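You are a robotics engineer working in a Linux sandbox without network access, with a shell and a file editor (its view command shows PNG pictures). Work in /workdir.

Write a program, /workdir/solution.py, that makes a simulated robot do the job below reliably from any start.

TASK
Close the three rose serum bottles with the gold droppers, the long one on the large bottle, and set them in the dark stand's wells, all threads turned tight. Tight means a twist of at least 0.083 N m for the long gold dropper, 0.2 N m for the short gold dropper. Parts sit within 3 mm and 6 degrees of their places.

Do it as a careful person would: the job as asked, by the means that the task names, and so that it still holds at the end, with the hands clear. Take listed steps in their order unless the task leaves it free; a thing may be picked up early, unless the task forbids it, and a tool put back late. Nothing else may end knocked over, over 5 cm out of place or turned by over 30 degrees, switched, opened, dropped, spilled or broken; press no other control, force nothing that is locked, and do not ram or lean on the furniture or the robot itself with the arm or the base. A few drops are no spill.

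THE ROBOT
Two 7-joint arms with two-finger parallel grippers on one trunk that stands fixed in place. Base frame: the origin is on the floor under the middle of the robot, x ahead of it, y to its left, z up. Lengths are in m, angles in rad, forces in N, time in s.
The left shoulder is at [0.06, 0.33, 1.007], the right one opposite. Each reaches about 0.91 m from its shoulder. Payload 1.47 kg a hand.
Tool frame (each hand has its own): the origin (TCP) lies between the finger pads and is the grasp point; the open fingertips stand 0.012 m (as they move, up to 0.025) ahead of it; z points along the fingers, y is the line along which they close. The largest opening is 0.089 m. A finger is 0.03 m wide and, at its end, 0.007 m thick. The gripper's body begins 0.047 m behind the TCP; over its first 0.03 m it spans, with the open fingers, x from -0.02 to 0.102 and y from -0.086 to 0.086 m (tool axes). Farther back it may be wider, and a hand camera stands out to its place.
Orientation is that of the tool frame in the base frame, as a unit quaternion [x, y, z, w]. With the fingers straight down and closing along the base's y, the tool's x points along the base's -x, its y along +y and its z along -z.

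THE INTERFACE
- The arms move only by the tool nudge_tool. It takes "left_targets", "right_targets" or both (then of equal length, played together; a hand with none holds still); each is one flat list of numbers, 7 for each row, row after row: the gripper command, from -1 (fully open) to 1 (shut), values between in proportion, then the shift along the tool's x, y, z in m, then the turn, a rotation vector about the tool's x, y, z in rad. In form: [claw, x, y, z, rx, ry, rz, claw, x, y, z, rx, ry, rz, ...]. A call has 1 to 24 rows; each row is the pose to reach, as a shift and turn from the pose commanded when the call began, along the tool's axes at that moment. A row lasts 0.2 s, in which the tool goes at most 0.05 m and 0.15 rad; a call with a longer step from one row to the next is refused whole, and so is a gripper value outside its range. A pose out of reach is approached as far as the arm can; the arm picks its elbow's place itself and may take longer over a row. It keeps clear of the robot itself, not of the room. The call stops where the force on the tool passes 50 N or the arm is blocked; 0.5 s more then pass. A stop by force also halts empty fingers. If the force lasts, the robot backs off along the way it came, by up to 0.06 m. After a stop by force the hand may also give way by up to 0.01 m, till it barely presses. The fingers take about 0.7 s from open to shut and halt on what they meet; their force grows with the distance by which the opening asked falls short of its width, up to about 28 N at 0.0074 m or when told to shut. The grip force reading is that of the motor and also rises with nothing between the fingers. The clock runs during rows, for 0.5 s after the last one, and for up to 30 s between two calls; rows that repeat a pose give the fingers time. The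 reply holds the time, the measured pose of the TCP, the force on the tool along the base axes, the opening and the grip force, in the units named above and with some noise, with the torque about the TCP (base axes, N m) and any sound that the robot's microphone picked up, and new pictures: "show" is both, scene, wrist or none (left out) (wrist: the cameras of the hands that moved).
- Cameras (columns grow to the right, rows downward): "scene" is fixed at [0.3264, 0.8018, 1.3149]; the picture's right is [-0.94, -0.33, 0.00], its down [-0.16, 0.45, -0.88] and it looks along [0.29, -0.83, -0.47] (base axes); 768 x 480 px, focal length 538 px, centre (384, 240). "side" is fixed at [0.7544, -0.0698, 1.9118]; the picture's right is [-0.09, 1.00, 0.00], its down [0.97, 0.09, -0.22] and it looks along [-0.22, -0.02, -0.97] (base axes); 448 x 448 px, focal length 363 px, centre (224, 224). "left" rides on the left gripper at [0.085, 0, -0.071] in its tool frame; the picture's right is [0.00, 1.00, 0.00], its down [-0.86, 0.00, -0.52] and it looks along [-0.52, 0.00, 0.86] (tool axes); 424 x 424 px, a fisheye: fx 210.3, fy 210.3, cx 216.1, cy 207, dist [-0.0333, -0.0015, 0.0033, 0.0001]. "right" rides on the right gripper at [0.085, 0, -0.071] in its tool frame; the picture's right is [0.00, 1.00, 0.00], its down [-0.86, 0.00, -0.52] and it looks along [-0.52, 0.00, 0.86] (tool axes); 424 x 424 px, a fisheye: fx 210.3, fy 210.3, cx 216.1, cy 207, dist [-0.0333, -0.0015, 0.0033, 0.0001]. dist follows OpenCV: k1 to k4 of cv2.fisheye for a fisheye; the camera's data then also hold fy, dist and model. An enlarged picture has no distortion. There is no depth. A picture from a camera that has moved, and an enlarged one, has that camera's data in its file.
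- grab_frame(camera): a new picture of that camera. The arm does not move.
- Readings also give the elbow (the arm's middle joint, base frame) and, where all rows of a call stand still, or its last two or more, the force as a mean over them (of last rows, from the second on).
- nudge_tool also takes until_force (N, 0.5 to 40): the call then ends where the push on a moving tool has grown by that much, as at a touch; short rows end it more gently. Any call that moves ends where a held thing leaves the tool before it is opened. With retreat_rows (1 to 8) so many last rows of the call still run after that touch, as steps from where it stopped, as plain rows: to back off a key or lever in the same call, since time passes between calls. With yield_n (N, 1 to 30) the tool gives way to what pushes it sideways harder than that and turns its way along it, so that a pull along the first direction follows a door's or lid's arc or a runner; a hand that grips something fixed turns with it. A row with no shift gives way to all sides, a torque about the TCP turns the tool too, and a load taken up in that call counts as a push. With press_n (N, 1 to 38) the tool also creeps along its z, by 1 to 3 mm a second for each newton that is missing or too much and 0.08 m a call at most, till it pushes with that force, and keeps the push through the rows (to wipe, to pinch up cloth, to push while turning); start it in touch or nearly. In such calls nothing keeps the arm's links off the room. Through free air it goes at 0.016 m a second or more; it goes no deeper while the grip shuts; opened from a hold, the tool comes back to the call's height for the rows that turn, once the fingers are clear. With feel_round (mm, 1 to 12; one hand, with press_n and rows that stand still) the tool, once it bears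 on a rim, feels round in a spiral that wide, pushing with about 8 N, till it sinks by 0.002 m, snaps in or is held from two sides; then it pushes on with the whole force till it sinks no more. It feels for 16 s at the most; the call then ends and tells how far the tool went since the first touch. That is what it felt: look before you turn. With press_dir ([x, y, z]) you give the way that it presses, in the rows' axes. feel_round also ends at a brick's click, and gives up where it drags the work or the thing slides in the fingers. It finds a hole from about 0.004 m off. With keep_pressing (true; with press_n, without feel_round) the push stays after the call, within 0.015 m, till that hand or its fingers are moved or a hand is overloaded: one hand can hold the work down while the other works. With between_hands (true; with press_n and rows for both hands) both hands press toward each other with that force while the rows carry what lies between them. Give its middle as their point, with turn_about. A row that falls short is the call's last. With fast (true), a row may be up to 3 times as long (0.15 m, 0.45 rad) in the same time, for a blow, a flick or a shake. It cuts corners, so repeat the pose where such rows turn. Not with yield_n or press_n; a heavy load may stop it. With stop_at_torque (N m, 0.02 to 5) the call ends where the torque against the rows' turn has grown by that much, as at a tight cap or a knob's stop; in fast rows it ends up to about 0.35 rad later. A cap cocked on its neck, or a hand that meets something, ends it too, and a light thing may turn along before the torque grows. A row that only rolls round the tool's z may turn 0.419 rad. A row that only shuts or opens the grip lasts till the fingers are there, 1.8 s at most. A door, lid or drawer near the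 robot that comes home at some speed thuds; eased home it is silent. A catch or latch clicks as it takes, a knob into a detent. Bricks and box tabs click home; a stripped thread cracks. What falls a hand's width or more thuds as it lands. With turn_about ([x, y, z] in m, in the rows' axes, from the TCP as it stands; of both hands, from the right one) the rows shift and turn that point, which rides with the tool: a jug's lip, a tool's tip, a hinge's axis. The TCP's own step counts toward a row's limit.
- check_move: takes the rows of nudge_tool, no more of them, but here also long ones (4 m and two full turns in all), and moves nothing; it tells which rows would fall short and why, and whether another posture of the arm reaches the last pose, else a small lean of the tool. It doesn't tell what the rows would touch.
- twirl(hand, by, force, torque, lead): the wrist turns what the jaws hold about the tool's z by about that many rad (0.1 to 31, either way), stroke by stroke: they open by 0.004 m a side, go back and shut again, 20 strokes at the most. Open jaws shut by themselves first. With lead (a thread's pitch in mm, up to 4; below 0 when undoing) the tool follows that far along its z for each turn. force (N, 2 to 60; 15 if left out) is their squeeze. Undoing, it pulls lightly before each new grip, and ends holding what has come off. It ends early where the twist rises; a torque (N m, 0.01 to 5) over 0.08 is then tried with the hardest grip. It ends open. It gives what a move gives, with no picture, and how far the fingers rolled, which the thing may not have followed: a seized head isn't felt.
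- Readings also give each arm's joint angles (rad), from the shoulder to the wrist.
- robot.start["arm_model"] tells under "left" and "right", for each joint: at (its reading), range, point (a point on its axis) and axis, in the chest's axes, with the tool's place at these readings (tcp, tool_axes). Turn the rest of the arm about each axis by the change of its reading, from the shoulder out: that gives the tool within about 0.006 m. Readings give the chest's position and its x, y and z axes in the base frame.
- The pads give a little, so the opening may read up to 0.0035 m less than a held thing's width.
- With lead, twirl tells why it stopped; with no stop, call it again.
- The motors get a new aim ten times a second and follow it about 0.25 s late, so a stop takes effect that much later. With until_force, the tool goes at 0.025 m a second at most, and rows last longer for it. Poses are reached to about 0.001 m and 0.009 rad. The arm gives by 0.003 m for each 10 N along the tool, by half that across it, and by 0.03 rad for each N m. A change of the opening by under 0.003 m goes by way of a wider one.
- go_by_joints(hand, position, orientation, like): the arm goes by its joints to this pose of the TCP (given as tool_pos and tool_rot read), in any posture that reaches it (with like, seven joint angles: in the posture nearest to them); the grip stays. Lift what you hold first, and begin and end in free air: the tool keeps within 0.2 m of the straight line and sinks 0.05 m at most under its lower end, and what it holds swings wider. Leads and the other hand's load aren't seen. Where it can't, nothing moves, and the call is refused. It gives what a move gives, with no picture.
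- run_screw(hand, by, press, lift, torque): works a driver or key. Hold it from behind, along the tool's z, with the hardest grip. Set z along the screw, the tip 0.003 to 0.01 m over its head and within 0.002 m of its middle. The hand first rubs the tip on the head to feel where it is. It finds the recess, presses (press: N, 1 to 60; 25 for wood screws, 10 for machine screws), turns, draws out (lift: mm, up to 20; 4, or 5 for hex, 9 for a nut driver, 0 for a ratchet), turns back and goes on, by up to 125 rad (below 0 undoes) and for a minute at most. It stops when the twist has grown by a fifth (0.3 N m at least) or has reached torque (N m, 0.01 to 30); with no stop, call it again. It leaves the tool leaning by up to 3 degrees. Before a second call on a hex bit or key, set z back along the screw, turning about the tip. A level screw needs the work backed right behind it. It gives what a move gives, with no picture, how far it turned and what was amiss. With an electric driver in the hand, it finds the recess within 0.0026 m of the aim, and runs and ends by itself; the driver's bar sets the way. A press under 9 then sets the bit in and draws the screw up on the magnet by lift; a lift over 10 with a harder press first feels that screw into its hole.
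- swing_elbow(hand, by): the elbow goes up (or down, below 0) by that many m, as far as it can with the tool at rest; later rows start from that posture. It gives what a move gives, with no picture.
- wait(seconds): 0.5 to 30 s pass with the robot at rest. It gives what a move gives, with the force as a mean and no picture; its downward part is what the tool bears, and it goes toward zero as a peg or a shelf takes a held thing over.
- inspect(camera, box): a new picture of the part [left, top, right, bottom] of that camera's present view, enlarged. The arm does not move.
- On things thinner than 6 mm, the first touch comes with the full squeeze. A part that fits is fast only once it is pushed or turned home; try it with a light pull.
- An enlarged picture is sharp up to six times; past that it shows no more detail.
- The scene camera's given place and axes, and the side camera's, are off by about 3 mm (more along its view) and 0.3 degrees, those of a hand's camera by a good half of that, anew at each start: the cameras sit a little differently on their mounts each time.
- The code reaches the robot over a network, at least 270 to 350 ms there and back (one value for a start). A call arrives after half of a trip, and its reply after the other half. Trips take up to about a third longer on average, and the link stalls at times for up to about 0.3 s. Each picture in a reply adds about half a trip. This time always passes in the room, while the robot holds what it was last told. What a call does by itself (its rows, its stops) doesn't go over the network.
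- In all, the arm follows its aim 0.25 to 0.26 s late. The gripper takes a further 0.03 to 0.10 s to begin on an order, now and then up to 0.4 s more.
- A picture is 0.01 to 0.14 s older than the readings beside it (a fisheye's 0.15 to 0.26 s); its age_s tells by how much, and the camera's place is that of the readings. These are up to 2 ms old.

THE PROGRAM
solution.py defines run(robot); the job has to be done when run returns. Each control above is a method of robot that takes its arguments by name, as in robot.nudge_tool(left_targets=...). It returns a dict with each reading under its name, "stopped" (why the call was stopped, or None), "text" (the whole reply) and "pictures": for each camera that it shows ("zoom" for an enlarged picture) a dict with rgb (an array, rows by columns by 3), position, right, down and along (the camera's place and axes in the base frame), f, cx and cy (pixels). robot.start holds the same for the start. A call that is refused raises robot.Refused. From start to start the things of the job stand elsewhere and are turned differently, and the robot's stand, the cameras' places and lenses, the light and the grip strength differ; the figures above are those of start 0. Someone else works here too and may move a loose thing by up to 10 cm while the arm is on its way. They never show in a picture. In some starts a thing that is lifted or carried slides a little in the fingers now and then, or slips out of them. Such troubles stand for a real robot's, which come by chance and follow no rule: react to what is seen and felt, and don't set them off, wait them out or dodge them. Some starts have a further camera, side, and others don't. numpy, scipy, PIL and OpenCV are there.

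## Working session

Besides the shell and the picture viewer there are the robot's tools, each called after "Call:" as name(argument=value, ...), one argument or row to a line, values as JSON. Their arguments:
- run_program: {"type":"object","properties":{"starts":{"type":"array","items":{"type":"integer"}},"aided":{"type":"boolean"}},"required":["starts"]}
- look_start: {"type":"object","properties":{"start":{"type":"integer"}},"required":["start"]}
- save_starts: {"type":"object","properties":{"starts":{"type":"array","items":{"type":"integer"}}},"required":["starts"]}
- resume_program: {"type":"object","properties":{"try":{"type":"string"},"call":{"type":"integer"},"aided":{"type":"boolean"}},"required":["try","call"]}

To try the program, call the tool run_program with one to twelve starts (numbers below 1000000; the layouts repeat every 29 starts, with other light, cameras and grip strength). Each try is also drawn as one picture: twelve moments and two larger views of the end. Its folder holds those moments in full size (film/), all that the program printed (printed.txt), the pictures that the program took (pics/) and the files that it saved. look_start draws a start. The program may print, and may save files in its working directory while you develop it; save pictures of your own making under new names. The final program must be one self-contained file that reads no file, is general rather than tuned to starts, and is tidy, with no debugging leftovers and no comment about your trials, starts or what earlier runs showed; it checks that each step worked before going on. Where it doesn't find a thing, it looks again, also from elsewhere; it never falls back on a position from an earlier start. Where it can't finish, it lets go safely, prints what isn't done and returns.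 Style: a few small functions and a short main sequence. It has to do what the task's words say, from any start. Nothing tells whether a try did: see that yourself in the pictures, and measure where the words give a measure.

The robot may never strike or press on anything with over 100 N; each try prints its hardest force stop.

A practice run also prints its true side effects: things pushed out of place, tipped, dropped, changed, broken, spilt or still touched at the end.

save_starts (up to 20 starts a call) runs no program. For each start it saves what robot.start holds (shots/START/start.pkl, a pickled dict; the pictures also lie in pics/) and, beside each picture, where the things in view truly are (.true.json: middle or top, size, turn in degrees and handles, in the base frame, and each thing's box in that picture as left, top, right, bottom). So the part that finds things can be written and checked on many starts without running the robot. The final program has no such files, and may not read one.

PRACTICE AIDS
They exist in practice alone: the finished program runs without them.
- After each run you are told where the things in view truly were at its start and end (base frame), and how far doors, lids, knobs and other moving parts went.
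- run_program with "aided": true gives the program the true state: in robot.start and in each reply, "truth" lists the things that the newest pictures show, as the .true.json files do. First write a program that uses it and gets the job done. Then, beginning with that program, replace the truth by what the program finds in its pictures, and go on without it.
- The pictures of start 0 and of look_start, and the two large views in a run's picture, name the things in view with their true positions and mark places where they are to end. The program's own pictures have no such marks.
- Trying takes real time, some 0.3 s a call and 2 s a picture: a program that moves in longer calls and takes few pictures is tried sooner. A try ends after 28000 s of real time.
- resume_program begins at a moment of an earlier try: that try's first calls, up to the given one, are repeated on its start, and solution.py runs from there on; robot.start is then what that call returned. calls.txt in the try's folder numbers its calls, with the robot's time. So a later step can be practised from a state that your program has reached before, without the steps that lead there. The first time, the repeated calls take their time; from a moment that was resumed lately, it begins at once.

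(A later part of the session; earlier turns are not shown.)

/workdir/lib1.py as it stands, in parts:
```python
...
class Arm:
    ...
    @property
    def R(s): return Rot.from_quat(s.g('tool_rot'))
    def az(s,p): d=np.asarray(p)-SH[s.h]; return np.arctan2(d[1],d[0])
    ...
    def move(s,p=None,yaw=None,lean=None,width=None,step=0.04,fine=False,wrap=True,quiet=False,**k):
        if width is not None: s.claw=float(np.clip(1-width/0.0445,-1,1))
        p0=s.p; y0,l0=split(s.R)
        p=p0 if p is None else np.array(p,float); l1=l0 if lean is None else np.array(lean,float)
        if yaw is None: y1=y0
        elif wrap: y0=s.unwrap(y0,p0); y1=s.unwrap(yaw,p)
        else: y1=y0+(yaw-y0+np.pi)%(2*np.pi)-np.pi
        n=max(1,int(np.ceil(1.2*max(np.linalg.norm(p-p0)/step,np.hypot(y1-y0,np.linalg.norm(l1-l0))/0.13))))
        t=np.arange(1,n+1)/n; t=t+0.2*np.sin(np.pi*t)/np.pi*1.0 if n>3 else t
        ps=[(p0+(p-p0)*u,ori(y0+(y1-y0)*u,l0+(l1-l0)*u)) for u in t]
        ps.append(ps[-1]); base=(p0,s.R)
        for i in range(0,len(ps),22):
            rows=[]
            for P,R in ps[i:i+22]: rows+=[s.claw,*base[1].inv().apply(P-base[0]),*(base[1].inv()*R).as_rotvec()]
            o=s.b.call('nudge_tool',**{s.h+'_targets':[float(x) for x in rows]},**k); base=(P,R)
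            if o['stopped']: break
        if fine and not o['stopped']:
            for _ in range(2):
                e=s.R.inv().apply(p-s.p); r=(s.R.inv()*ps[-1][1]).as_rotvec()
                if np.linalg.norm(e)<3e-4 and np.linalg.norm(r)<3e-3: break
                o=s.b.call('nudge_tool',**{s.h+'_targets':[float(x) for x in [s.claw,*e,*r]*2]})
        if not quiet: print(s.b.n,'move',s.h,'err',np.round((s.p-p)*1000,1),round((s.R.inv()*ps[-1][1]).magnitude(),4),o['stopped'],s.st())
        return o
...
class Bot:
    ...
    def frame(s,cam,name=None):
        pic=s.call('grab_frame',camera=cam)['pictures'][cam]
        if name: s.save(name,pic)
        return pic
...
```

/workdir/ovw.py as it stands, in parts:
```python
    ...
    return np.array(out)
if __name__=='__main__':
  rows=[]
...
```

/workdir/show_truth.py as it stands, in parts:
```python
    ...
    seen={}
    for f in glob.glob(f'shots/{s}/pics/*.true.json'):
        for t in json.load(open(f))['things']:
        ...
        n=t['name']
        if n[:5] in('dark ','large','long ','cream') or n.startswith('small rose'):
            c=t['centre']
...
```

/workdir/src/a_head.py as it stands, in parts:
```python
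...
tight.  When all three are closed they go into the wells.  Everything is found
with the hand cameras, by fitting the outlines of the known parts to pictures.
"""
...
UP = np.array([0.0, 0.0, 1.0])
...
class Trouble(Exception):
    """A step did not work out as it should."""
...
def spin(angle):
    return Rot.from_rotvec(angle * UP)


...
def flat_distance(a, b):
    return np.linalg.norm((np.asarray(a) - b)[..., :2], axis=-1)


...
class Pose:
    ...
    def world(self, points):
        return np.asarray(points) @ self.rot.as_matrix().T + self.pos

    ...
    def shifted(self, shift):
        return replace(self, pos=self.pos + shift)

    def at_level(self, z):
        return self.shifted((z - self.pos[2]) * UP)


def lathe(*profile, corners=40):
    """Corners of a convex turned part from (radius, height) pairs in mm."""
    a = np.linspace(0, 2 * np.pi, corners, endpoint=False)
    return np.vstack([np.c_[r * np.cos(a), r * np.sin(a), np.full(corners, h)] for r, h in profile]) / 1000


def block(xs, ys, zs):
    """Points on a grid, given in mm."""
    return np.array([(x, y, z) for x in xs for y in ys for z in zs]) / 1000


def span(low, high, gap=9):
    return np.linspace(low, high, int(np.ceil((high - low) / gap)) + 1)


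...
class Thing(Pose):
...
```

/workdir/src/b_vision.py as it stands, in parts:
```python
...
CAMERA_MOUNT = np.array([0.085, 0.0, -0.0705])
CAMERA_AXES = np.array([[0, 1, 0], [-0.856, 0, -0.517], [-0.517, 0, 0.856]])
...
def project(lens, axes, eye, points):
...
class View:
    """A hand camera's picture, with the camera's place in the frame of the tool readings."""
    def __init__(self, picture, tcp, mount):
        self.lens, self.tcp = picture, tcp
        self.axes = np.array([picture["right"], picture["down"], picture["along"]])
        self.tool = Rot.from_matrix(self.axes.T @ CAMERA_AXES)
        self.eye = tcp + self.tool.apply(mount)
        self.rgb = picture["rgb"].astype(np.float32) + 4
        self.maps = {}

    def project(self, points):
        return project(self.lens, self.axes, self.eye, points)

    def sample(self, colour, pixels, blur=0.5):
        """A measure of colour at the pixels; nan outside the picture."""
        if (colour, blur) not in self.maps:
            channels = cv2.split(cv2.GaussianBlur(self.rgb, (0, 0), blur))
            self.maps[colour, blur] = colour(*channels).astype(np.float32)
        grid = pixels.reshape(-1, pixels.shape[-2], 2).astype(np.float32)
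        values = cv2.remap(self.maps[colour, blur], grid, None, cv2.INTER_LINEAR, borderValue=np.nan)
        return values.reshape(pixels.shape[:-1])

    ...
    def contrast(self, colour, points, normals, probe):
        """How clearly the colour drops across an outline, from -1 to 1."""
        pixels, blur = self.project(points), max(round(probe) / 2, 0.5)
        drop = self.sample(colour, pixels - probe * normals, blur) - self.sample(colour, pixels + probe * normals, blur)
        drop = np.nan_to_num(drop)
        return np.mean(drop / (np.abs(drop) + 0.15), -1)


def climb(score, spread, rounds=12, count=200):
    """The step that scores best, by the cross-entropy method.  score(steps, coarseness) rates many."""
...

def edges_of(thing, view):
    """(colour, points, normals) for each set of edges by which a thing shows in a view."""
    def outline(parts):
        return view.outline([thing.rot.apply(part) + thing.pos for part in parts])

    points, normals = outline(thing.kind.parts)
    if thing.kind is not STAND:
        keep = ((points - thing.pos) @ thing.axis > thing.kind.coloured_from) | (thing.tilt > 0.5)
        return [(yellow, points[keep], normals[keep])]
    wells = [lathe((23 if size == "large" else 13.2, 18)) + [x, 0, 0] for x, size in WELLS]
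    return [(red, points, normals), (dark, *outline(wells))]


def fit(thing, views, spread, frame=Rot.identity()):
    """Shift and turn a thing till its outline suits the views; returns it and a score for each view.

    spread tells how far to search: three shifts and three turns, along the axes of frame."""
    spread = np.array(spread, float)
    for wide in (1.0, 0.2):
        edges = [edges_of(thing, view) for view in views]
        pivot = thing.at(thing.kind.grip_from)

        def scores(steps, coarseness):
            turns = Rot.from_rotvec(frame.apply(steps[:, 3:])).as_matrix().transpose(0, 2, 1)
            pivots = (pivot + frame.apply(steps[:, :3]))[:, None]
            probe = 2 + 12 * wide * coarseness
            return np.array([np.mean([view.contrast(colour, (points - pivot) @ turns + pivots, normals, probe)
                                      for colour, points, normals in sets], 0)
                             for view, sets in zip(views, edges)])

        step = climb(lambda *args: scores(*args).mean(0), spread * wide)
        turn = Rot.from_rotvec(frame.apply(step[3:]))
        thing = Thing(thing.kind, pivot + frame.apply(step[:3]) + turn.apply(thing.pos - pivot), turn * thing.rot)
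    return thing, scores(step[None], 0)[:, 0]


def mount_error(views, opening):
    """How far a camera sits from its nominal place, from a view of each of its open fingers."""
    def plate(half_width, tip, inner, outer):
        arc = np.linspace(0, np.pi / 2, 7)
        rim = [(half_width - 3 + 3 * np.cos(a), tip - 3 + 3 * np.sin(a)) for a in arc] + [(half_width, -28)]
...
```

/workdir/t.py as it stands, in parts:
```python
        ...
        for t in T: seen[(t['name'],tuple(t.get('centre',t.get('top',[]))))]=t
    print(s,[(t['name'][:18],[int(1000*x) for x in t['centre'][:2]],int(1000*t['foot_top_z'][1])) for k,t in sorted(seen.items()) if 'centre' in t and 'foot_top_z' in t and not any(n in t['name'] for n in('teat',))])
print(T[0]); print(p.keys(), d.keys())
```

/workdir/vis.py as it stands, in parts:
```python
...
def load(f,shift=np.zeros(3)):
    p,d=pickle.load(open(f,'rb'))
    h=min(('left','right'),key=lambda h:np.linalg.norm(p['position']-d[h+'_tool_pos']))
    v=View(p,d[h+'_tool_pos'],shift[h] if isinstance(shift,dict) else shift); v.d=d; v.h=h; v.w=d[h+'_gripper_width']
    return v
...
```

```bash
cd /workdir && python - <<'E'
s=open('src/b_vision.py').read()
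head=s[:s.index('def edges_of')]
head=head.replace('''    def sample(self, colour''','''    def shows(self, points):
        """Whether points lie inside the picture and clear of the open hand."""
        rays = (points - self.eye) @ self.tool.as_matrix()
        past_tool, aside = -rays[..., 0] / rays[..., 2], np.abs(rays[..., 1]) / rays[..., 2]
        inside = np.linalg.norm(self.project(points) - self.rgb.shape[0] / 2, axis=-1) < 200
        return inside & (rays[..., 2] > 0) & (past_tool < np.where(aside < 0.4, 1.8, 0.8))

    def sample(self, colour''')
rest='''def edges_of(thing, view):
    """(colour, points, normals) for each set of edges by which a thing shows in a view."""
    def outline(parts):
        return view.outline([thing.world(part) for part in parts])

    points, normals = outline(thing.kind.parts)
    if thing.kind is not STAND:
        keep = (thing.local(points)[:, 2] > thing.kind.label_top) | thing.lying
        return [(yellow, points[keep], normals[keep])]
    return [(red, points, normals), (dark, *outline([lathe((r, 18)) + [x, 0, 0] for x, _, r in WELLS]))]


def fit(thing, views, spread, frame=Rot.identity()):
    """Shift and turn a thing till its outline suits the views; returns it and a score for each view.

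    spread tells how far to search: three shifts and three turns, along the axes of frame."""
    spread = np.array(spread, float)
    for wide in (1.0, 0.2):
        edges = [edges_of(thing, view) for view in views]
        pivot = thing.at(thing.kind.grip_from)

        def scores(steps, coarseness):
            turns = Rot.from_rotvec(frame.apply(steps[:, 3:])).as_matrix().transpose(0, 2, 1)
            pivots = (pivot + frame.apply(steps[:, :3]))[:, None]
            reach = 1 + 2000 * spread[:3].max() * wide * coarseness / 2
            return np.array([np.mean([view.contrast(colour, (points - pivot) @ turns + pivots, normals,
                                                    1 + reach * view.lens["f"] / 1000)
                                      for colour, points, normals in sets], 0)
                             for view, sets in zip(views, edges)])

        step = climb(lambda *args: scores(*args).mean(0), spread * wide)
        turn = Rot.from_rotvec(frame.apply(step[3:]))
        thing = replace(thing, pos=pivot + frame.apply(step[:3]) + turn.apply(thing.pos - pivot), rot=turn * thing.rot)
    return thing, scores(step[None], 0)[:, 0]


def mount_error(views, opening):
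    """How far a camera sits from its nominal place, from views of its open fingers, each in turn."""
    def plate(half_width, end, inner, outer):
        arc = np.linspace(0, np.pi / 2, 7)
        rim = [(half_width - 3 + 3 * np.cos(a), end - 3 + 3 * np.sin(a)) for a in arc] + [(half_width, -28)]
        return np.vstack([block((-x, x), (inner, outer), (z,)) for x, z in rim]) + [0, opening / 2, 0]

    edges = []
    for view, side in zip(views, (-1, 1) * len(views)):
        finger = [plate(15.5, 12, 2, 7) * [1, side, 1], plate(14.5, 11, 0, 2) * [1, side, 1]]
        points, normals = view.outline([view.tool.apply(part) + view.tcp for part in finger], gap=3)
        at_end = view.tool.inv().apply(points - view.tcp)[:, 2] > 0.002
        edges.append((view, points[at_end], normals[at_end]))

    def score(steps, coarseness):
        return np.mean([view.contrast(dark, points - view.tool.apply(steps)[:, None], normals, 2 + 10 * coarseness)
                        for view, points, normals in edges], 0)

    return climb(score, [0.002] * 3, rounds=18)


class Survey:
    """Level maps of the table, pieced together from wide views."""
    CELL = 0.002
    X, Y = np.meshgrid(np.arange(0.33, 0.95, CELL), np.arange(-0.56, 0.64, CELL), indexing="ij")
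    GRID = np.dstack([X, Y, np.zeros_like(X)])

    def __init__(self, views, board=None):
        self.views = views
        tones = self.layers(yellow, BOARD_TOP)
        self.board = board or self.rectangle(BOARD, np.nanmedian(tones, 0), BOARD_TOP, range(80, 101))
        on_board = (np.abs(self.board.local(self.GRID)[..., :2]) < BOARD.size / 2).all(-1)
        self.casts = np.nanmedian(tones[:, on_board], 1)[:, None, None]

    def layers(self, colour, z):
        """Each view's colour at the height z; nan where the view does not show it."""
        points = self.GRID + z * UP
        return np.array([np.where(view.shows(points), view.sample(colour, view.project(points)), np.nan)
                         for view in self.views])

    def rectangle(self, kind, values, z, degrees, band=0.012):
        """The rectangular thing across whose border the values drop most."""
        values = np.nan_to_num(values, nan=np.nanmedian(values)).astype(np.float32)
        cells = int((np.hypot(*kind.size) / 2 + band) / self.CELL)
        grid = np.mgrid[-cells:cells + 1, -cells:cells + 1, :1][..., 0].transpose(1, 2, 0) * self.CELL
        found = []
        for rot in map(spin, np.radians(degrees)):
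            outside = (np.abs(grid @ rot.as_matrix())[..., :2] - kind.size / 2).max(-1)
            inner, outer = (outside <= 0) & (outside > -band), (outside > 0) & (outside < band)
            match = cv2.filter2D(values, -1, (inner / inner.sum() - outer / outer.sum()).astype(np.float32))
            i = np.unravel_index(match.argmax(), match.shape)
            found.append((match[i], Thing(self.GRID[i] + z * UP, rot, kind)))
        return max(found, key=lambda f: f[0])[1]

    def table_edge(self):
        """x of the table's front edge."""
        beside = np.abs(self.Y[0] - self.board.pos[1]) < BOARD.size[0] / 2
        tones = [np.nanmedian(self.layers(colour, TABLE_TOP)[:, :, beside], (0, 2)) for colour in (dark, yellow)]
        drop = -np.gradient(gaussian_filter(np.nan_to_num(tones[0] + 2 * tones[1]), 1.5))
        gap = self.board.pos[0] - BOARD.size[1] / 2 - self.X[:, 0]
        return self.X[np.argmax(np.where((gap > 0.008) & (gap < 0.1), drop, -np.inf)), 0]

    def crate(self):
        """The light wooden crate of spare bottles behind the board."""
        z = TABLE_TOP + 0.022
        wood = np.nanmedian(self.layers(yellow, z) - self.casts + self.layers(red, z), 0)
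        wood[self.X < self.board.pos[0] + BOARD.size[1] / 2] = np.nan
        return self.rectangle(CRATE, np.clip(wood, -0.1, 0.2), TABLE_TOP, [90])

    def stand(self):
        z = BOARD_TOP + STAND.top
        wood = np.nanmedian(self.layers(red, z) - np.maximum(self.layers(yellow, z) - self.casts, 0) * 2, 0)
        guess = self.rectangle(STAND, wood, BOARD_TOP, range(0, 180, 3))
        views = [view for view in self.views if view.shows(guess.pos)] or self.views
        ways = [fit(replace(guess, rot=guess.rot * spin(a)), views, [0.003] * 3 + [0, 0, 0.02]) for a in (0, np.pi)]
        return max(ways, key=lambda way: way[1].sum())[0]

    def rack(self):
        black = np.nanmedian(self.layers(dark, BOARD_TOP + 0.006) - 3 * self.layers(red, BOARD_TOP + 0.006), 0)
        black[flat_distance(self.GRID, self.board.pos) > 0.42] = np.nan
        black[self.X < self.board.pos[0] - BOARD.size[1] / 2 - 0.03] = np.nan
        return self.rectangle(RACK, black, BOARD_TOP, range(0, 180, 3))

    def amber_spots(self, heights, zone):
        """Places in the zone where the views agree on something amber at these heights, clearest first."""
        levels = []
        for z in heights:
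            layers = np.sort(self.layers(yellow, z) - self.casts, 0)
            count = np.isfinite(layers).sum(0)
            levels.append(np.where(count >= 5, layers[1], np.where(count >= 2, layers[0], 0)))
        amber = gaussian_filter(np.mean(np.clip(levels, 0, 0.3), 0), 1.5)
        peaks = (amber == maximum_filter(amber, 11)) & (amber > 0.03) & zone
        return self.GRID[peaks][np.argsort(-amber[peaks])]
'''
rest=rest.replace('''            reach = 1 + 2000 * spread[:3].max() * wide * coarseness / 2
            return np.array([np.mean([view.contrast(colour, (points - pivot) @ turns + pivots, normals,
                                                    1 + reach * view.lens["f"] / 1000)
''','''            slack = 3 * spread[:3].max() * wide * coarseness
            return np.array([np.mean([view.contrast(colour, (points - pivot) @ turns + pivots, normals,
                                                    view.sharpness + slack * view.lens["f"])
''')
head=head.replace('''        self.maps = {}
''','''        self.maps = {}
        self.sharpness = 1.3 if picture.get("model") == "fisheye" else 2.0
''')
open('src/b_vision.py','w').write(head+rest)
E
cat > src/c_arm.py <<'E'


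# ---------------------------------------------------------------- the arms

FINGERS_DOWN = Rot.from_quat([0, 1, 0, 0])
OPEN = 0.089
HOME_JOINTS = [-0.55, -0.3, 0.0, 2.05, 0.0, 1.35, 0.0]
SIDE_JOINTS = [0.8, 0.1, 0.2, 2.5, -2.4, 1.2, -0.2]


def pointing(yaw, lean=(0, 0)):
    """Tool orientation: fingers down, leant by a level rotation vector, then turned by yaw."""
    return spin(yaw) * Rot.from_rotvec([*lean, 0]) * FINGERS_DOWN


def yaw_and_lean(rot):
    *_, z, w = (rot * FINGERS_DOWN.inv()).as_quat()
    yaw = 2 * np.arctan2(z, w)
    return yaw, (spin(-yaw) * rot * FINGERS_DOWN.inv()).as_rotvec()[:2]


def fingertips(opening):
    """How far the fingertips stand ahead of the TCP."""
    return np.sqrt(0.055 ** 2 - (opening / 2 - 0.009) ** 2) - 0.03


def hand_boxes(opening):
    """The room that a hand takes up, as boxes in the tool frame."""
    gap, end = 500 * opening, 1000 * fingertips(opening)
    finger = np.array([[(-15, 15), (gap, gap + 7.5), (end - 10, end)], [(-16, 16), (gap, gap + 14), (-45, end - 10)]])
    other_finger = finger.copy()
    other_finger[:, 1] = -finger[:, 1, ::-1]
    links = min(gap + 51, 87)
    return np.vstack([finger, other_finger, [
        [(-18, 18), (-links, links), (-90, -42)],
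        [(-28, 28), (-52, 52), (-150, -47)],
        [(-57, 0), (-19, 19), (-130, -84)],
        [(72, 111), (-14, 14), (-103, -66)],
        [(28, 85), (-8, 8), (-150, -85)],
        [(-45, 45), (-45, 45), (-290, -150)]]]) / 1000


@dataclass
class Grip:
    """How a thing sits between the fingers."""
    origin: np.ndarray                # of the thing, in the tool frame
    pitch: float                      # of the hand against the thing's axis, toward the camera
    width: float

    @classmethod
    def on(cls, kind, pitch, depth=0.007):
        across = abs(pitch) > 0.6
        height, width = (kind.waist, 2 * kind.radius) if across else (kind.grip_from + depth, kind.grip_width)
        axis = (tip(pitch) * FINGERS_DOWN).inv().apply(UP)
        return cls((fingertips(width) - depth) * UP - height * axis, pitch, width)

    @property
    def opening(self):
        return self.width + 0.014

    def tool(self, place, turn):
        rot = place.rot * spin(turn) * tip(self.pitch) * FINGERS_DOWN
        return Pose(place.pos - rot.apply(self.origin), rot)

    def thing(self, tool):
        return Pose(tool.world(self.origin), tool.rot * (tip(self.pitch) * FINGERS_DOWN).inv())

    def as_found(self, tool, thing):
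        """The grip that the fingers make of a thing that stands so in the hand."""
        axis = tool.rot.inv().apply(thing.axis)
        middle = (self.origin @ tool.rot.inv().apply(self.thing(tool).axis))
        centre = tool.local(thing.at(-middle)) * [1, 0, 1]
        pitch = np.arctan2(axis[0], -axis[2])
        return Grip(centre + middle * (tip(pitch) * FINGERS_DOWN).inv().apply(UP), pitch, self.width)


class Arm:
    def __init__(self, robot, side, readings):
        self.robot, self.side, self.readings = robot, side, readings
        self.sign = 1 if side == "left" else -1
        self.shoulder = np.array([0.06, 0.33 * self.sign, 1.007])
        self.home = self.above(np.array([0.36, 0.52 * self.sign, 1.08]), np.pi)
        self.lens = robot.start["pictures"][side]
        self.mount = CAMERA_MOUNT
        self.opening = OPEN

    def call(self, control, **arguments):
        reply = getattr(self.robot, control)(**arguments)
        self.readings.update(reply)
        return reply

    def read(self, name):
        return self.readings[f"{self.side}_{name}"]

    @property
    def pose(self):
        return Pose(np.array(self.read("tool_pos")), Rot.from_quat(self.read("tool_rot")))

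    @property
    def sideways(self):
        """Whether the arm is in its posture for holding from the side, with the camera below."""
        return self.pose.rot.apply([1, 0, 0])[2] < -0.7

    def bearing(self, pos):
        return np.arctan2(*(pos - self.shoulder)[1::-1])

    def roll(self, pose):
        """The hand's yaw against the arm; the last joint cannot pass 0 or a full turn."""
        return (yaw_and_lean(pose.rot)[0] - self.bearing(pose.pos)) % (2 * np.pi)

    def above(self, pos, roll):
        return Pose(pos, pointing(self.bearing(pos) + roll))

    def reaches(self, pose):
        wrist = pose.at(-0.247) - self.shoulder
        stretch = np.hypot(wrist @ pose.axis, np.linalg.norm(np.cross(wrist, pose.axis)) - 0.076)
        outward, aside, _ = spin(-self.bearing(pose.pos)).apply(pose.axis)
        return 0.24 < stretch < 0.635 and abs(self.roll(pose) - np.pi) < 2.6 and outward > -0.5 and abs(aside) < 0.55

    def path(self, start, end, step):
        """Poses along a straight line, easing off toward its end."""
        ends = [np.r_[pose.pos, self.roll(pose), yaw_and_lean(pose.rot)[1]] for pose in (start, end)]
        change = ends[1] - ends[0]
        swing = abs(change[3]) + abs(self.bearing(end.pos) - self.bearing(start.pos)) + np.linalg.norm(change[4:])
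        count = int(np.ceil(1.25 * max(np.linalg.norm(change[:3]) / step, swing / 0.14, 1e-3)))
        shares = np.arange(1, count + 1) / count
        shares += 0.2 * np.sin(np.pi * shares) / np.pi
        return [Pose(row[:3], pointing(self.bearing(row[:3]) + row[3], row[4:])) for row in ends[0] + np.outer(shares, change)]

    def play(self, poses, **options):
        """Run through the poses; returns why the arm stopped early, if it did."""
        base, claw = self.pose, float(np.clip(1 - 2 * self.opening / OPEN, -1, 1))
        for first in range(0, len(poses), 24):
            rows = [[claw, *base.local(pose.pos), *(base.rot.inv() * pose.rot).as_rotvec()] for pose in poses[first:first + 24]]
            stopped = self.call("nudge_tool", **{f"{self.side}_targets": np.ravel(rows).tolist()}, **options)["stopped"]
            if stopped:
                return stopped
            base = poses[first:first + 24][-1]

    def move(self, pose, step=0.04, **options):
        """Go through free air."""
        stopped = self.play(self.path(self.pose, pose, step) + [pose], **options)
        if stopped or np.linalg.norm(self.pose.pos - pose.pos) > 0.006:
            raise Trouble(f"the {self.side} hand did not get through: {stopped or 'out of reach'}")

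    def creep(self, pose, step=0.005):
        """Go slowly near things, giving up at a touch."""
        self.move(pose, step, until_force=5)

    def feel(self, pose):
        """Go very slowly till a touch; returns whether there was one."""
        return bool(self.play(self.path(self.pose, pose, 0.0012), until_force=3))

    def settle(self, pose, point=(0, 0, 0)):
        """Correct the hand's place till a point of the tool frame is where it is at the given pose."""
        for _ in range(3):
            now = self.pose
            error = pose.world(point) - now.world(point)
            if np.linalg.norm(error) < 0.0004:
                break
            self.play([now.shifted(error)] * 2)

    def open_to(self, opening):
        self.opening = min(opening, OPEN)
        self.play([self.pose])

    def holds(self, grip):
        return abs(self.read("gripper_width") - grip.width + 0.001) < 0.0035 and self.opening == 0

    def rise(self, z=TRAVEL_Z):
        if self.pose.pos[2] < z - 0.002:
            self.move(self.pose.at_level(z), 0.025)

    def change_posture(self, pose, joints):
        self.call("go_by_joints", hand=self.side, position=pose.pos.tolist(), orientation=pose.rot.as_quat().tolist(),
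                  like=joints)

    def go_home(self):
        if np.linalg.norm(self.pose.pos - self.home.pos) < 0.01:
            return
        self.rise()
        if self.sideways:
            self.move(SIDE_GATE)
            self.change_posture(self.home, HOME_JOINTS)
        else:
            self.move(self.home)

    def wide_view(self):
        return View(self.call("grab_frame", camera=self.side)["pictures"][self.side], self.pose.pos, self.mount)

    def close_view(self, points, margin=20):
        """An enlarged picture of some points in space."""
        pose = self.pose
        pixels = project(self.lens, CAMERA_AXES @ pose.rot.as_matrix().T, pose.world(self.mount), points)
        size = self.lens["rgb"].shape[0]
        half = np.clip(np.ptp(pixels, axis=0).max() / 2 + margin, 36, size / 2)
        centre = np.clip((pixels.min(0) + pixels.max(0)) / 2, half, size - half)
        picture = self.call("inspect", camera=self.side, box=[int(v) for v in (*(centre - half), *(centre + half))])
        return View(picture["pictures"]["zoom"], self.pose.pos, self.mount)

    def finger_views(self):
        return [self.close_view(self.pose.world([[0, y, 0]]), margin=40) for y in (-0.048, 0.048)]


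SIDE_GATE = Pose(np.array([0.45, 0.0, 1.04]), pointing(-0.15, (0, -1.4)))
E
cat > src/d_bench.py <<'E'


# ---------------------------------------------------------------- planning

CLEAR = 0.012                         # more room than this is no better
TIGHT = 0.004                         # less room than this will not do
TURNS = np.radians(np.arange(0, 360, 15))


class Bench:
    """What is known of the table and of the things on it."""

    def __init__(self, survey):
        self.board, self.edge, self.crate = survey.board, survey.table_edge(), survey.crate()
        self.stand = self.rack = None
        self.bottles, self.droppers = [], []
        back, middle = 1000 * self.crate.pos[:2]
        row = block(span(back - 20, back + 60, 20), span(-560, 640, 12), span(760, 910, 15))
        self.fixed = np.vstack([block([1000 * self.edge], span(-400, 400), span(660, 755)),
                                self.crate.world(CRATE.room), row[np.abs(1000 * row[:, 1] - middle) > 170]])

    def floor(self, points):
        """Height of the surface under some points."""
        on_board = (np.abs(self.board.local(points)[..., :2]) < BOARD.size / 2).all(-1)
        return np.where(on_board, BOARD_TOP, np.where(points[..., 0] > self.edge, TABLE_TOP, 0))

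    def obstacles(self, *without):
        things = [thing for thing in [self.stand, self.rack, *self.bottles, *self.droppers] if thing not in without]
        return np.vstack([self.fixed] + [thing.world(thing.kind.room) for thing in things])

    def room(self, pose, boxes, obstacles):
        """How far some boxes in the frame of pose stay from the obstacles.  Room over the table counts threefold."""
        near = np.abs(obstacles - pose.at(-0.07)).max(1) < 0.19
        local = pose.local(obstacles[near])[:, None]
        apart = np.maximum(boxes[..., 0] - local, local - boxes[..., 1]).max(-1).min(initial=CLEAR)
        corners = pose.world([(x, y, z) for xs, ys, zs in boxes for x in xs for y in ys for z in zs])
        return min(apart, 3 * (corners[:, 2] - self.floor(corners)).min())

    def well(self, index):
        return Pose(self.stand.world([WELLS[index][0], 0, WELL_FLOOR]))

    def in_well(self, bottle, index):
        return bottle.bare is WELLS[index][1] and np.linalg.norm(bottle.pos - self.well(index).pos) < 0.004

    def edge_spots(self, bottle):
        """Places along the front edge of the board."""
        inward = self.board.rot.inv().apply([1, 0, 0])[1]
        y = np.sign(inward) * (bottle.kind.radius + 0.008 - BOARD.size[1] / 2)
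        return [Pose(self.board.world([x, y, 0])) for x in np.arange(-0.27, 0.271, 0.01)]


@dataclass
class Plan:
    """How a thing is taken to a goal."""
    arm: Arm
    grip: Grip
    pick: Pose
    turn: float                       # of the hand about the thing, at the goal


def best_turn(bench, arm, grip, place, turns, obstacles):
    """(room, turn) for the best way to have the hand at a thing that stands at this place."""
    options = [(-1.0, -1.0, 0.0)]
    for turn in turns:
        tool = grip.tool(place, turn)
        if arm.reaches(tool) and arm.reaches(tool.at_level(max(TRAVEL_Z, tool.pos[2]))):
            room = bench.room(tool, hand_boxes(grip.opening), obstacles)
            options.append((room - 0.001 * abs(arm.roll(tool) - np.pi), room, turn))
    return max(options)[1:]


def carry_level(bench, arm, grip, thing, start, end):
    """The lowest height at which the hand and its load get from start to end, or None."""
    obstacles, r = bench.obstacles(thing), thing.kind.radius
    load = np.array([[(-r, r), (-r, r), (thing.kind.bottom, thing.kind.top)]])
    for z in np.arange(max(start.pos[2], end.pos[2]) + 0.012, 1.06, 0.005):
        way = [start.at_level(z)] + arm.path(start.at_level(z), end.at_level(z), 0.02)
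        if all(bench.room(grip.thing(tool), load, obstacles) > 0.008 and arm.reaches(tool) and
               bench.room(tool, hand_boxes(grip.width), obstacles) > 0.008 for tool in way):
            return z


def plan_transfer(bench, arms, thing, goal, into=None):
    """The plan with the most room for taking a thing to its goal, or None."""
    around = bench.obstacles(thing, bench.rack) if thing in bench.droppers and not thing.lying else bench.obstacles(thing)
    pitches, turns = (np.radians([55, 60, 65, 70]), [np.pi]) if thing.lying else (np.radians([0, 5, 10, 15, 20]), TURNS)
    options = []
    for arm in arms:
        for pitch in pitches:
            grip = Grip.on(thing.kind, pitch)
            here, first = best_turn(bench, arm, grip, thing, turns, around)
            if here > TIGHT:
                there, last = best_turn(bench, arm, grip, goal, TURNS, bench.obstacles(thing, into))
                plan = Plan(arm, grip, grip.tool(thing, first), last)
                if there > TIGHT:
                    options.append((min(here, there) - 0.02 * plan.pick.rot.apply([1, 0, 0])[2] ** 2 * 5, plan))
    for _, plan in sorted(options, key=lambda option: -option[0]):
        if carry_level(bench, plan.arm, plan.grip, thing, plan.pick, plan.grip.tool(goal, plan.turn)):
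            return plan


def plan_hold(bench, arms, bottle, place):
    """(room, grip, tool pose) for the left hand's hold on a bottle at this place, with the right one screwing."""
    left, right = arms
    kind, obstacles = bottle.bare, bench.obstacles(bottle)
    cap = Grip.on(CAPPED[kind], 0)
    highest = cap.tool(place, 0).pos - DROPPER_FOR[kind].bottom * UP + 0.03 * UP
    if not right.reaches(right.above(highest, np.pi)):
        return -1.0, None, None
    sweep = min(bench.room(cap.tool(place, turn), hand_boxes(cap.opening), obstacles) for turn in TURNS[::2])
    grip = Grip.on(kind, -1.4 if kind is SMALL else -1.25, depth=0.017)
    options = [(-1.0, 0.0, None)]
    for yaw in (0, -0.15, 0.15, -0.3, 0.3):
        tool = grip.tool(place, yaw)
        if 0.35 < left.roll(tool) < 1.1 and flat_distance(tool.pos, left.shoulder) > 0.43:
            way = [tool.shifted(-back * spin(yaw).apply([1, 0, 0])) for back in (0, 0.03, 0.06)]
            options.append((min(bench.room(pose, hand_boxes(grip.opening + 0.008), obstacles) for pose in way), -abs(yaw), tool))
    room, _, tool = max(options, key=lambda option: option[:2])
    return min(room, sweep), grip, tool


def work_places(bench, arms, bottle):
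    """Places where the bottle can be held and closed, the roomiest first."""
    here = [] if bottle.lying else [Pose(bottle.pos)]
    rated = [(plan_hold(bench, arms, bottle, place)[0], place) for place in here + bench.edge_spots(bottle)]
    rated = [(room - 0.01 * flat_distance(place.pos, bottle.pos), place) for room, place in rated if room > 2 * TIGHT]
    return [place for _, place in sorted(rated, key=lambda pair: -pair[0])]


def parking_places(bench, arms, bottle):
    """Free places in the middle of the board that both hands reach, the nearest first."""
    obstacles = bench.obstacles(bottle)
    places = [Pose(bench.board.world(point)) for point in block(span(-260, 260, 20), span(-75, 75, 15), (0,))]
    grip = Grip.on(bottle.kind, 0)
    places = [place for place in places
              if place.pos[0] > bench.board.pos[0] - 0.03 and flat_distance(obstacles, place.pos).min() > 0.035 and
              all(arm.reaches(arm.above(grip.tool(place, 0).pos, np.pi)) for arm in arms)]
    return sorted(places, key=lambda place: flat_distance(place.pos, bottle.pos))
E
cat > simplan.py <<'E'
import sys,glob,json,time,types
exec(''.join(open(f).read() for f in sorted(glob.glob('src/[a-d]_*.py'))))
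def truth(s):
    seen={}
    for f in glob.glob(f'shots/{s}/pics/*.true.json'):
        for t in json.load(open(f))['things']: seen[(t['name'],tuple(t.get('centre',t.get('top',[]))))]=t
    return list(seen.values())
def build(s):
    T=truth(s); g=lambda n:[t for t in T if t['name'].startswith(n)]
    lo=g('long')[0]; rp=np.r_[lo['centre'][:2],BOARD_TOP]; rr=spin(np.radians(lo['yaw']+180))
    board=Thing(rp-rr.apply([-.2,-.035,0]),rr,BOARD); edge=board.pos[0]-.1-.04
    sv=types.SimpleNamespace(board=board,table_edge=lambda:edge,crate=lambda:Thing(np.array([edge+.325,board.pos[1]+.18,TABLE_TOP]),spin(np.pi/2),CRATE))
    b=Bench(sv); st=g('dark')[0]
    b.stand=Thing(np.r_[st['centre'][:2],st['foot_top_z'][0]],spin(np.radians(st['yaw'])),STAND); b.rack=Thing(rp,rr,RACK)
    b.droppers=[Thing(b.rack.world([x,0,RACK.top]),kind=SHORT if x else LONG) for x in RACK_SLOTS]
    for t in g('small rose')+g('large rose'):
        th=Thing(np.r_[t['centre'][:2],t['foot_top_z'][0]],kind=SMALL if 'small' in t['name'] else LARGE)
        if t['tilt']:
            a=tip(np.radians(t['tilt'])).apply(UP); th.put(np.array(t['centre'])-.029*a,a); b.crate.pos[0]=th.pos[0]+.097; sv.crate=lambda:b.crate; b2=Bench(sv); b.fixed=b2.fixed
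        b.bottles.append(th)
    return b
rob=types.SimpleNamespace(start={'pictures':{'left':0,'right':0}})
arms=[Arm(rob,h,{}) for h in('left','right')]
def P(p): return f"{p.arm.side[0]}{np.degrees(p.grip.pitch):.0f}" if p else 'NONE'
def sim(b):
    o=''
    for it in range(8):
        todo=[x for x in b.bottles if not x.tight]
        if not todo: break
        for x in todo:
            pl=None
            for place in work_places(b,arms,x)[:8]:
                pl='stay' if flat_distance(place.pos,x.pos)<1e-6 else plan_transfer(b,arms,x,place)
                if pl: break
            if pl: break
        if not pl:
            o+=' PARK'
            x=min([x for x in b.bottles if x.pos[0]<b.board.pos[0]-.035] or b.bottles,key=lambda x:abs(x.pos[1]))
            for place in parking_places(b,arms,x)[:8]:
                if plan_transfer(b,arms,x,place): x.put(place.pos); break
            else: return o+' FAIL'
            continue
        o+=f" {x.kind.name[0]}:{pl if pl=='stay' else P(pl)}@{place.pos[1]:.2f}/{plan_hold(b,arms,x,place)[0]*1000:.0f}"
        x.put(place.pos)
        d=next(d for d in b.droppers if d.kind is DROPPER_FOR[x.kind])
        o+=' d'+P(plan_transfer(b,arms[1:],d,Pose(x.at(x.kind.seat+.005)),x))
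        b.droppers.remove(d); x.kind=CAPPED[x.kind]; x.tight=True
    left=list(b.bottles)
    for i,w in enumerate(WELLS):
        x=next(x for x in left if x.bare is w[1]); left.remove(x)
        o+=' w'+P(plan_transfer(b,arms,x,b.well(i))); x.put(b.well(i).pos)
    return o
if __name__=='__main__':
    for s in range(int(sys.argv[1]),int(sys.argv[2])):
        t=time.time(); print(s,sim(build(s)),f'{time.time()-t:.0f}s',flush=True)
E
export OMP_NUM_THREADS=1 OPENBLAS_NUM_THREADS=1; (python simplan.py 0 15 > v/a.txt 2>&1 & python simplan.py 15 29 > v/b.txt 2>&1; wait); cat v/a.txt v/b.txt
```

```text
0  s:l0@0.10/12 dr5 s:r15@-0.22/11 dr5 l:stay@0.01/12 dr5 wl0 wl20 wl0 18s
1  s:l0@-0.03/12 dr0 s:r0@0.04/12 dr0 l:l0@0.06/12 dr0 wl0 wNONE wl0 26s
2  s:l0@0.07/12 dr0 l:l15@-0.17/12 dr0 PARK s:l0@0.11/12 dr5 wr5 wl0 wr10 40s
3  s:l0@-0.02/9 dr0 s:l0@-0.18/11 dr0 l:l0@-0.01/12 dr0 wNONE wl0 wl0 30s
4  s:l0@0.17/12 dr0 s:l0@-0.06/11 dr0 l:stay@0.03/12 dr0 wl0 wl0 wl0 32s
5  s:l0@-0.09/12 dr0 s:l0@0.08/12 dr0 l:l0@0.09/12 dr0 wr0 wNONE wr0 32s
6  s:l0@0.11/12 dr0 s:l0@0.04/12 dr0 l:l0@0.12/12 dr0 wNONE wl0 wl0 26s
7  s:l0@0.08/12 dr0 s:l0@0.15/12 dr0 l:l0@0.09/11 dr0 wNONE wl0 wl0 29s
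8  s:r0@0.01/12 dr0 l:l0@0.02/12 dr5 PARK FAIL 28s
9  s:stay@-0.06/11 dr0 s:l10@0.01/11 dr0 l:l10@0.02/11 dr0 wl5 wNONE wl15 22s
10  s:l0@0.03/12 dr0 s:l0@0.10/12 dr0 l:l0@0.03/11 dr5 wNONE wl15 wl10 24s
11  s:l0@0.12/12 dr0 s:r0@-0.31/11 dr0 l:l0@0.02/12 dr0 wl0 wr0 wl0 31s
12  s:l0@-0.00/11 dr0 s:l0@0.06/10 dr5 l:l5@-0.08/12 dr5 wl0 wl0 wl5 28s
13  s:l0@0.02/10 dr0 s:l0@-0.15/11 dr0 l:l0@0.02/12 dr0 wNONE wl0 wl0 29s
14  s:l5@-0.01/12 dr0 s:l0@-0.08/12 dr0 l:l0@-0.01/11 dr0 wNONE wl0 wl0 25s
15  s:l0@0.12/12 dr5 s:l15@-0.11/12 dr0 l:l10@-0.12/12 dr0 wr5 wNONE wr0 22s
16  s:l0@0.16/12 dr5 s:l0@0.07/12 dr0 l:l0@0.07/12 dr0 wl0 wNONE wl5 23s
17  s:l0@-0.09/9 dr0 s:l10@-0.25/10 dr0 l:l0@-0.01/12 dr0 wl0 wr0 wl0 31s
18  s:l0@0.02/12 dr5 s:l15@-0.18/11 dr10 l:l0@0.01/12 dr10 wNONE wl15 wl0 20s
19  s:stay@0.10/12 dr0 s:l0@-0.03/12 dr0 l:l0@-0.02/12 dr0 wr0 wNONE wr0 24s
20  s:l0@-0.02/11 dr0 s:l0@0.18/12 dr0 l:stay@0.07/12 dr0 wl0 wl0 wl0 27s
21  s:l0@0.11/12 dr5 s:l0@-0.03/12 dr0 l:l15@-0.02/12 dr0 wr5 wNONE wr0 28s
22  s:r0@-0.05/12 dr0 s:l0@0.04/12 dr0 l:l0@0.05/12 dr0 wl5 wNONE wl0 29s
23  s:l60@0.07/12 dr0 s:l0@0.00/12 dr0 l:l0@0.00/11 dr0 wl0 wNONE wl0 30s
24  s:r0@-0.11/12 dr0 s:l0@0.13/11 dr5 l:l0@0.05/12 dr0 wl10 wl15 wl5 26s
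25  s:l0@0.00/10 dr0 s:l5@-0.17/11 dr0 l:l0@-0.08/12 dr0 wl0 wr0 wl0 32s
26  s:l0@-0.04/12 dr0 s:l0@-0.11/12 dr0 l:l0@0.09/12 dr0 wr0 wr0 wl5 32s
27  s:l0@0.11/12 dr0 s:l0@-0.06/11 dr5 l:l0@0.11/12 dr5 wNONE wl0 wl0 24s
28  s:l0@0.14/12 dr0 s:l0@0.07/11 dr0 l:l0@0.15/11 dr0 wNONE wl0 wl0 26s
```

```bash
cd /workdir && python - <<'E'
s=open('src/d_bench.py').read()
s=s.replace("span(back - 20, back + 60, 20), span(-560, 640, 12), span(760, 910, 15)","span(back - 20, back + 40, 30), span(-560, 640, 15), span(760, 910, 25)")
s=s.replace('''        corners = pose.world([(x, y, z) for xs, ys, zs in boxes for x in xs for y in ys for z in zs])
''','''        corners = pose.world(boxes[:, range(3), list(np.ndindex(2, 2, 2))].reshape(-1, 3))
''')
s=s.replace('''    obstacles, r = bench.obstacles(thing), thing.kind.radius
    load = np.array([[(-r, r), (-r, r), (thing.kind.bottom, thing.kind.top)]])
''','''    obstacles = bench.obstacles(thing)
''').replace("bench.room(grip.thing(tool), load, obstacles)","bench.room(grip.thing(tool), thing.kind.bounds, obstacles)")
s=s.replace("np.radians([55, 60, 65, 70])","np.radians(range(55, 86, 5))")
s=s.replace("0.02 * plan.pick.rot.apply([1, 0, 0])[2] ** 2 * 5","0.01 * (np.pi - plan.pick.tilt)")
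s=s.replace('''    if not right.reaches(right.above(highest, np.pi)):
        return -1.0, None, None
''','''    standing = bench.room(place.shifted(CLEAR * UP), kind.bounds, obstacles)
    if standing < CLEAR or place.pos[1] < -0.2 or not right.reaches(right.above(highest, np.pi)):
        return -1.0, None, None
''')
s=s.replace("room - 0.01 * flat_distance(place.pos, bottle.pos)","room - 0.01 * flat_distance(place.pos, bottle.pos) - 0.005 * abs(place.pos[1])")
open('src/d_bench.py','w').write(s)
s=open('src/a_head.py').read()
s=s.replace('''    @property
    def size(self):''','''    @property
    def bounds(self):
        return np.dstack([self.room.min(0), self.room.max(0)])

    @property
    def size(self):''')
open('src/a_head.py','w').write(s)
E
export OMP_NUM_THREADS=1 OPENBLAS_NUM_THREADS=1; (python simplan.py 0 15 > v/a.txt 2>&1 & python simplan.py 15 29 > v/b.txt 2>&1; wait); cat v/a.txt v/b.txt
```

```text
0  s:l0@0.10/12 dr5 s:l0@-0.09/9 dr5 l:stay@0.01/12 dr5 wl0 wl0 wl0 15s
1  s:l0@-0.02/12 dr0 s:r0@0.05/12 dr0 l:l0@-0.09/12 dr0 wl0 wl5 wl0 25s
2  s:l0@0.07/12 dr0 l:l15@-0.17/12 dr0 PARK s:l0@0.11/12 dr5 wr5 wl0 wr10 20s
3  s:l0@-0.02/9 dr0 s:l0@-0.18/11 dr0 l:l0@-0.10/12 dr0 wl0 wr0 wl0 25s
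4  s:l0@0.13/12 dr0 s:l0@-0.06/11 dr0 l:stay@0.03/12 dr0 wl0 wl0 wl0 22s
5  s:l0@-0.07/12 dr0 s:l0@0.08/12 dr0 l:l0@-0.00/11 dr0 wr0 wl0 wr0 22s
6  s:l0@0.11/12 dr0 s:l0@0.04/12 dr0 l:l0@-0.04/12 dr0 wl0 wl0 wl0 22s
7  s:l0@0.06/12 dr0 s:l0@0.15/12 dr0 PARK PARK PARK PARK PARK PARK wl0 wl0 wl5 33s
8  s:r0@0.01/12 dr0 s:l85@-0.16/11 dr5 l:l0@-0.07/12 dr5 wl0 wl10 wl0 18s
9  s:l0@-0.00/12 dr0 s:l10@-0.06/10 dr0 l:l10@-0.14/12 dr0 wl5 wl0 wl15 14s
10  s:l0@0.02/12 dr0 s:l0@0.09/12 dr0 l:l0@-0.06/12 dr5 wl10 wr20 wl10 17s
11  s:l0@0.12/12 dr0 l:l0@0.02/12 dr0 PARK PARK PARK PARK PARK PARK wl0 wr0 wl0 35s
12  s:l0@-0.00/11 dr0 s:l0@0.06/10 dr5 l:l5@-0.08/12 dr5 wl0 wl0 wl5 23s
13  s:l0@0.02/10 dr0 s:l0@-0.15/11 dr0 l:l0@-0.06/12 dr0 wl0 wl0 wl0 21s
14  s:l5@-0.01/12 dr0 s:l0@-0.08/12 dr0 l:l10@-0.16/12 dr0 wl0 wl0 wl15 15s
15  s:l0@0.12/12 dr5 s:l15@-0.11/12 dr0 l:r15@-0.19/12 dr0 wr5 wr10 wr0 14s
16  s:l0@0.14/12 dr0 s:l0@0.01/12 dr0 l:l0@-0.07/12 dr0 wl0 wl0 wl5 20s
17  s:l0@-0.09/9 dr0 l:l0@0.00/12 dr0 s:l0@-0.20/11 dr0 wl0 wr0 wl0 26s
18  s:l0@0.02/12 dr5 s:l0@-0.04/10 dr10 l:l10@-0.12/12 dr10 wl0 wl5 wr10 21s
19  s:stay@0.10/12 dr0 s:l0@-0.01/12 dr0 l:l0@-0.09/12 dr0 wr0 wr0 wr0 22s
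20  s:l0@-0.02/11 dr0 s:l0@0.17/12 dr0 l:stay@0.07/12 dr0 wl0 wl0 wl0 20s
21  s:l0@0.11/12 dr5 s:l0@-0.01/12 dr0 PARK l:l15@0.01/12 dr0 wr5 wr5 wr0 18s
22  s:r0@-0.05/12 dr0 s:l0@0.02/12 dr0 l:l0@0.10/12 dr0 wl5 wr5 wl0 23s
23  s:l60@0.04/12 dr0 s:l0@-0.05/11 dr0 l:l0@-0.13/12 dr0 wl0 wl0 wl0 22s
24  s:r0@-0.11/12 dr0 s:l0@0.01/12 dr0 l:l20@-0.19/12 dr0 wl10 wl15 wr5 20s
25  s:l0@0.00/10 dr0 s:l5@-0.17/11 dr0 l:l0@-0.08/12 dr0 wl0 wr0 wl0 16s
26  s:l0@-0.02/12 dr0 s:l0@-0.09/12 dr0 l:l0@0.06/12 dr0 wr0 wr0 wl5 19s
27  s:l0@0.11/12 dr0 s:l0@-0.06/11 dr5 l:l0@0.03/12 dr5 wl0 wl0 wl0 21s
28  s:l0@0.14/12 dr0 s:l0@0.07/11 dr0 l:l0@-0.01/12 dr0 wl0 wl0 wl0 23s
```

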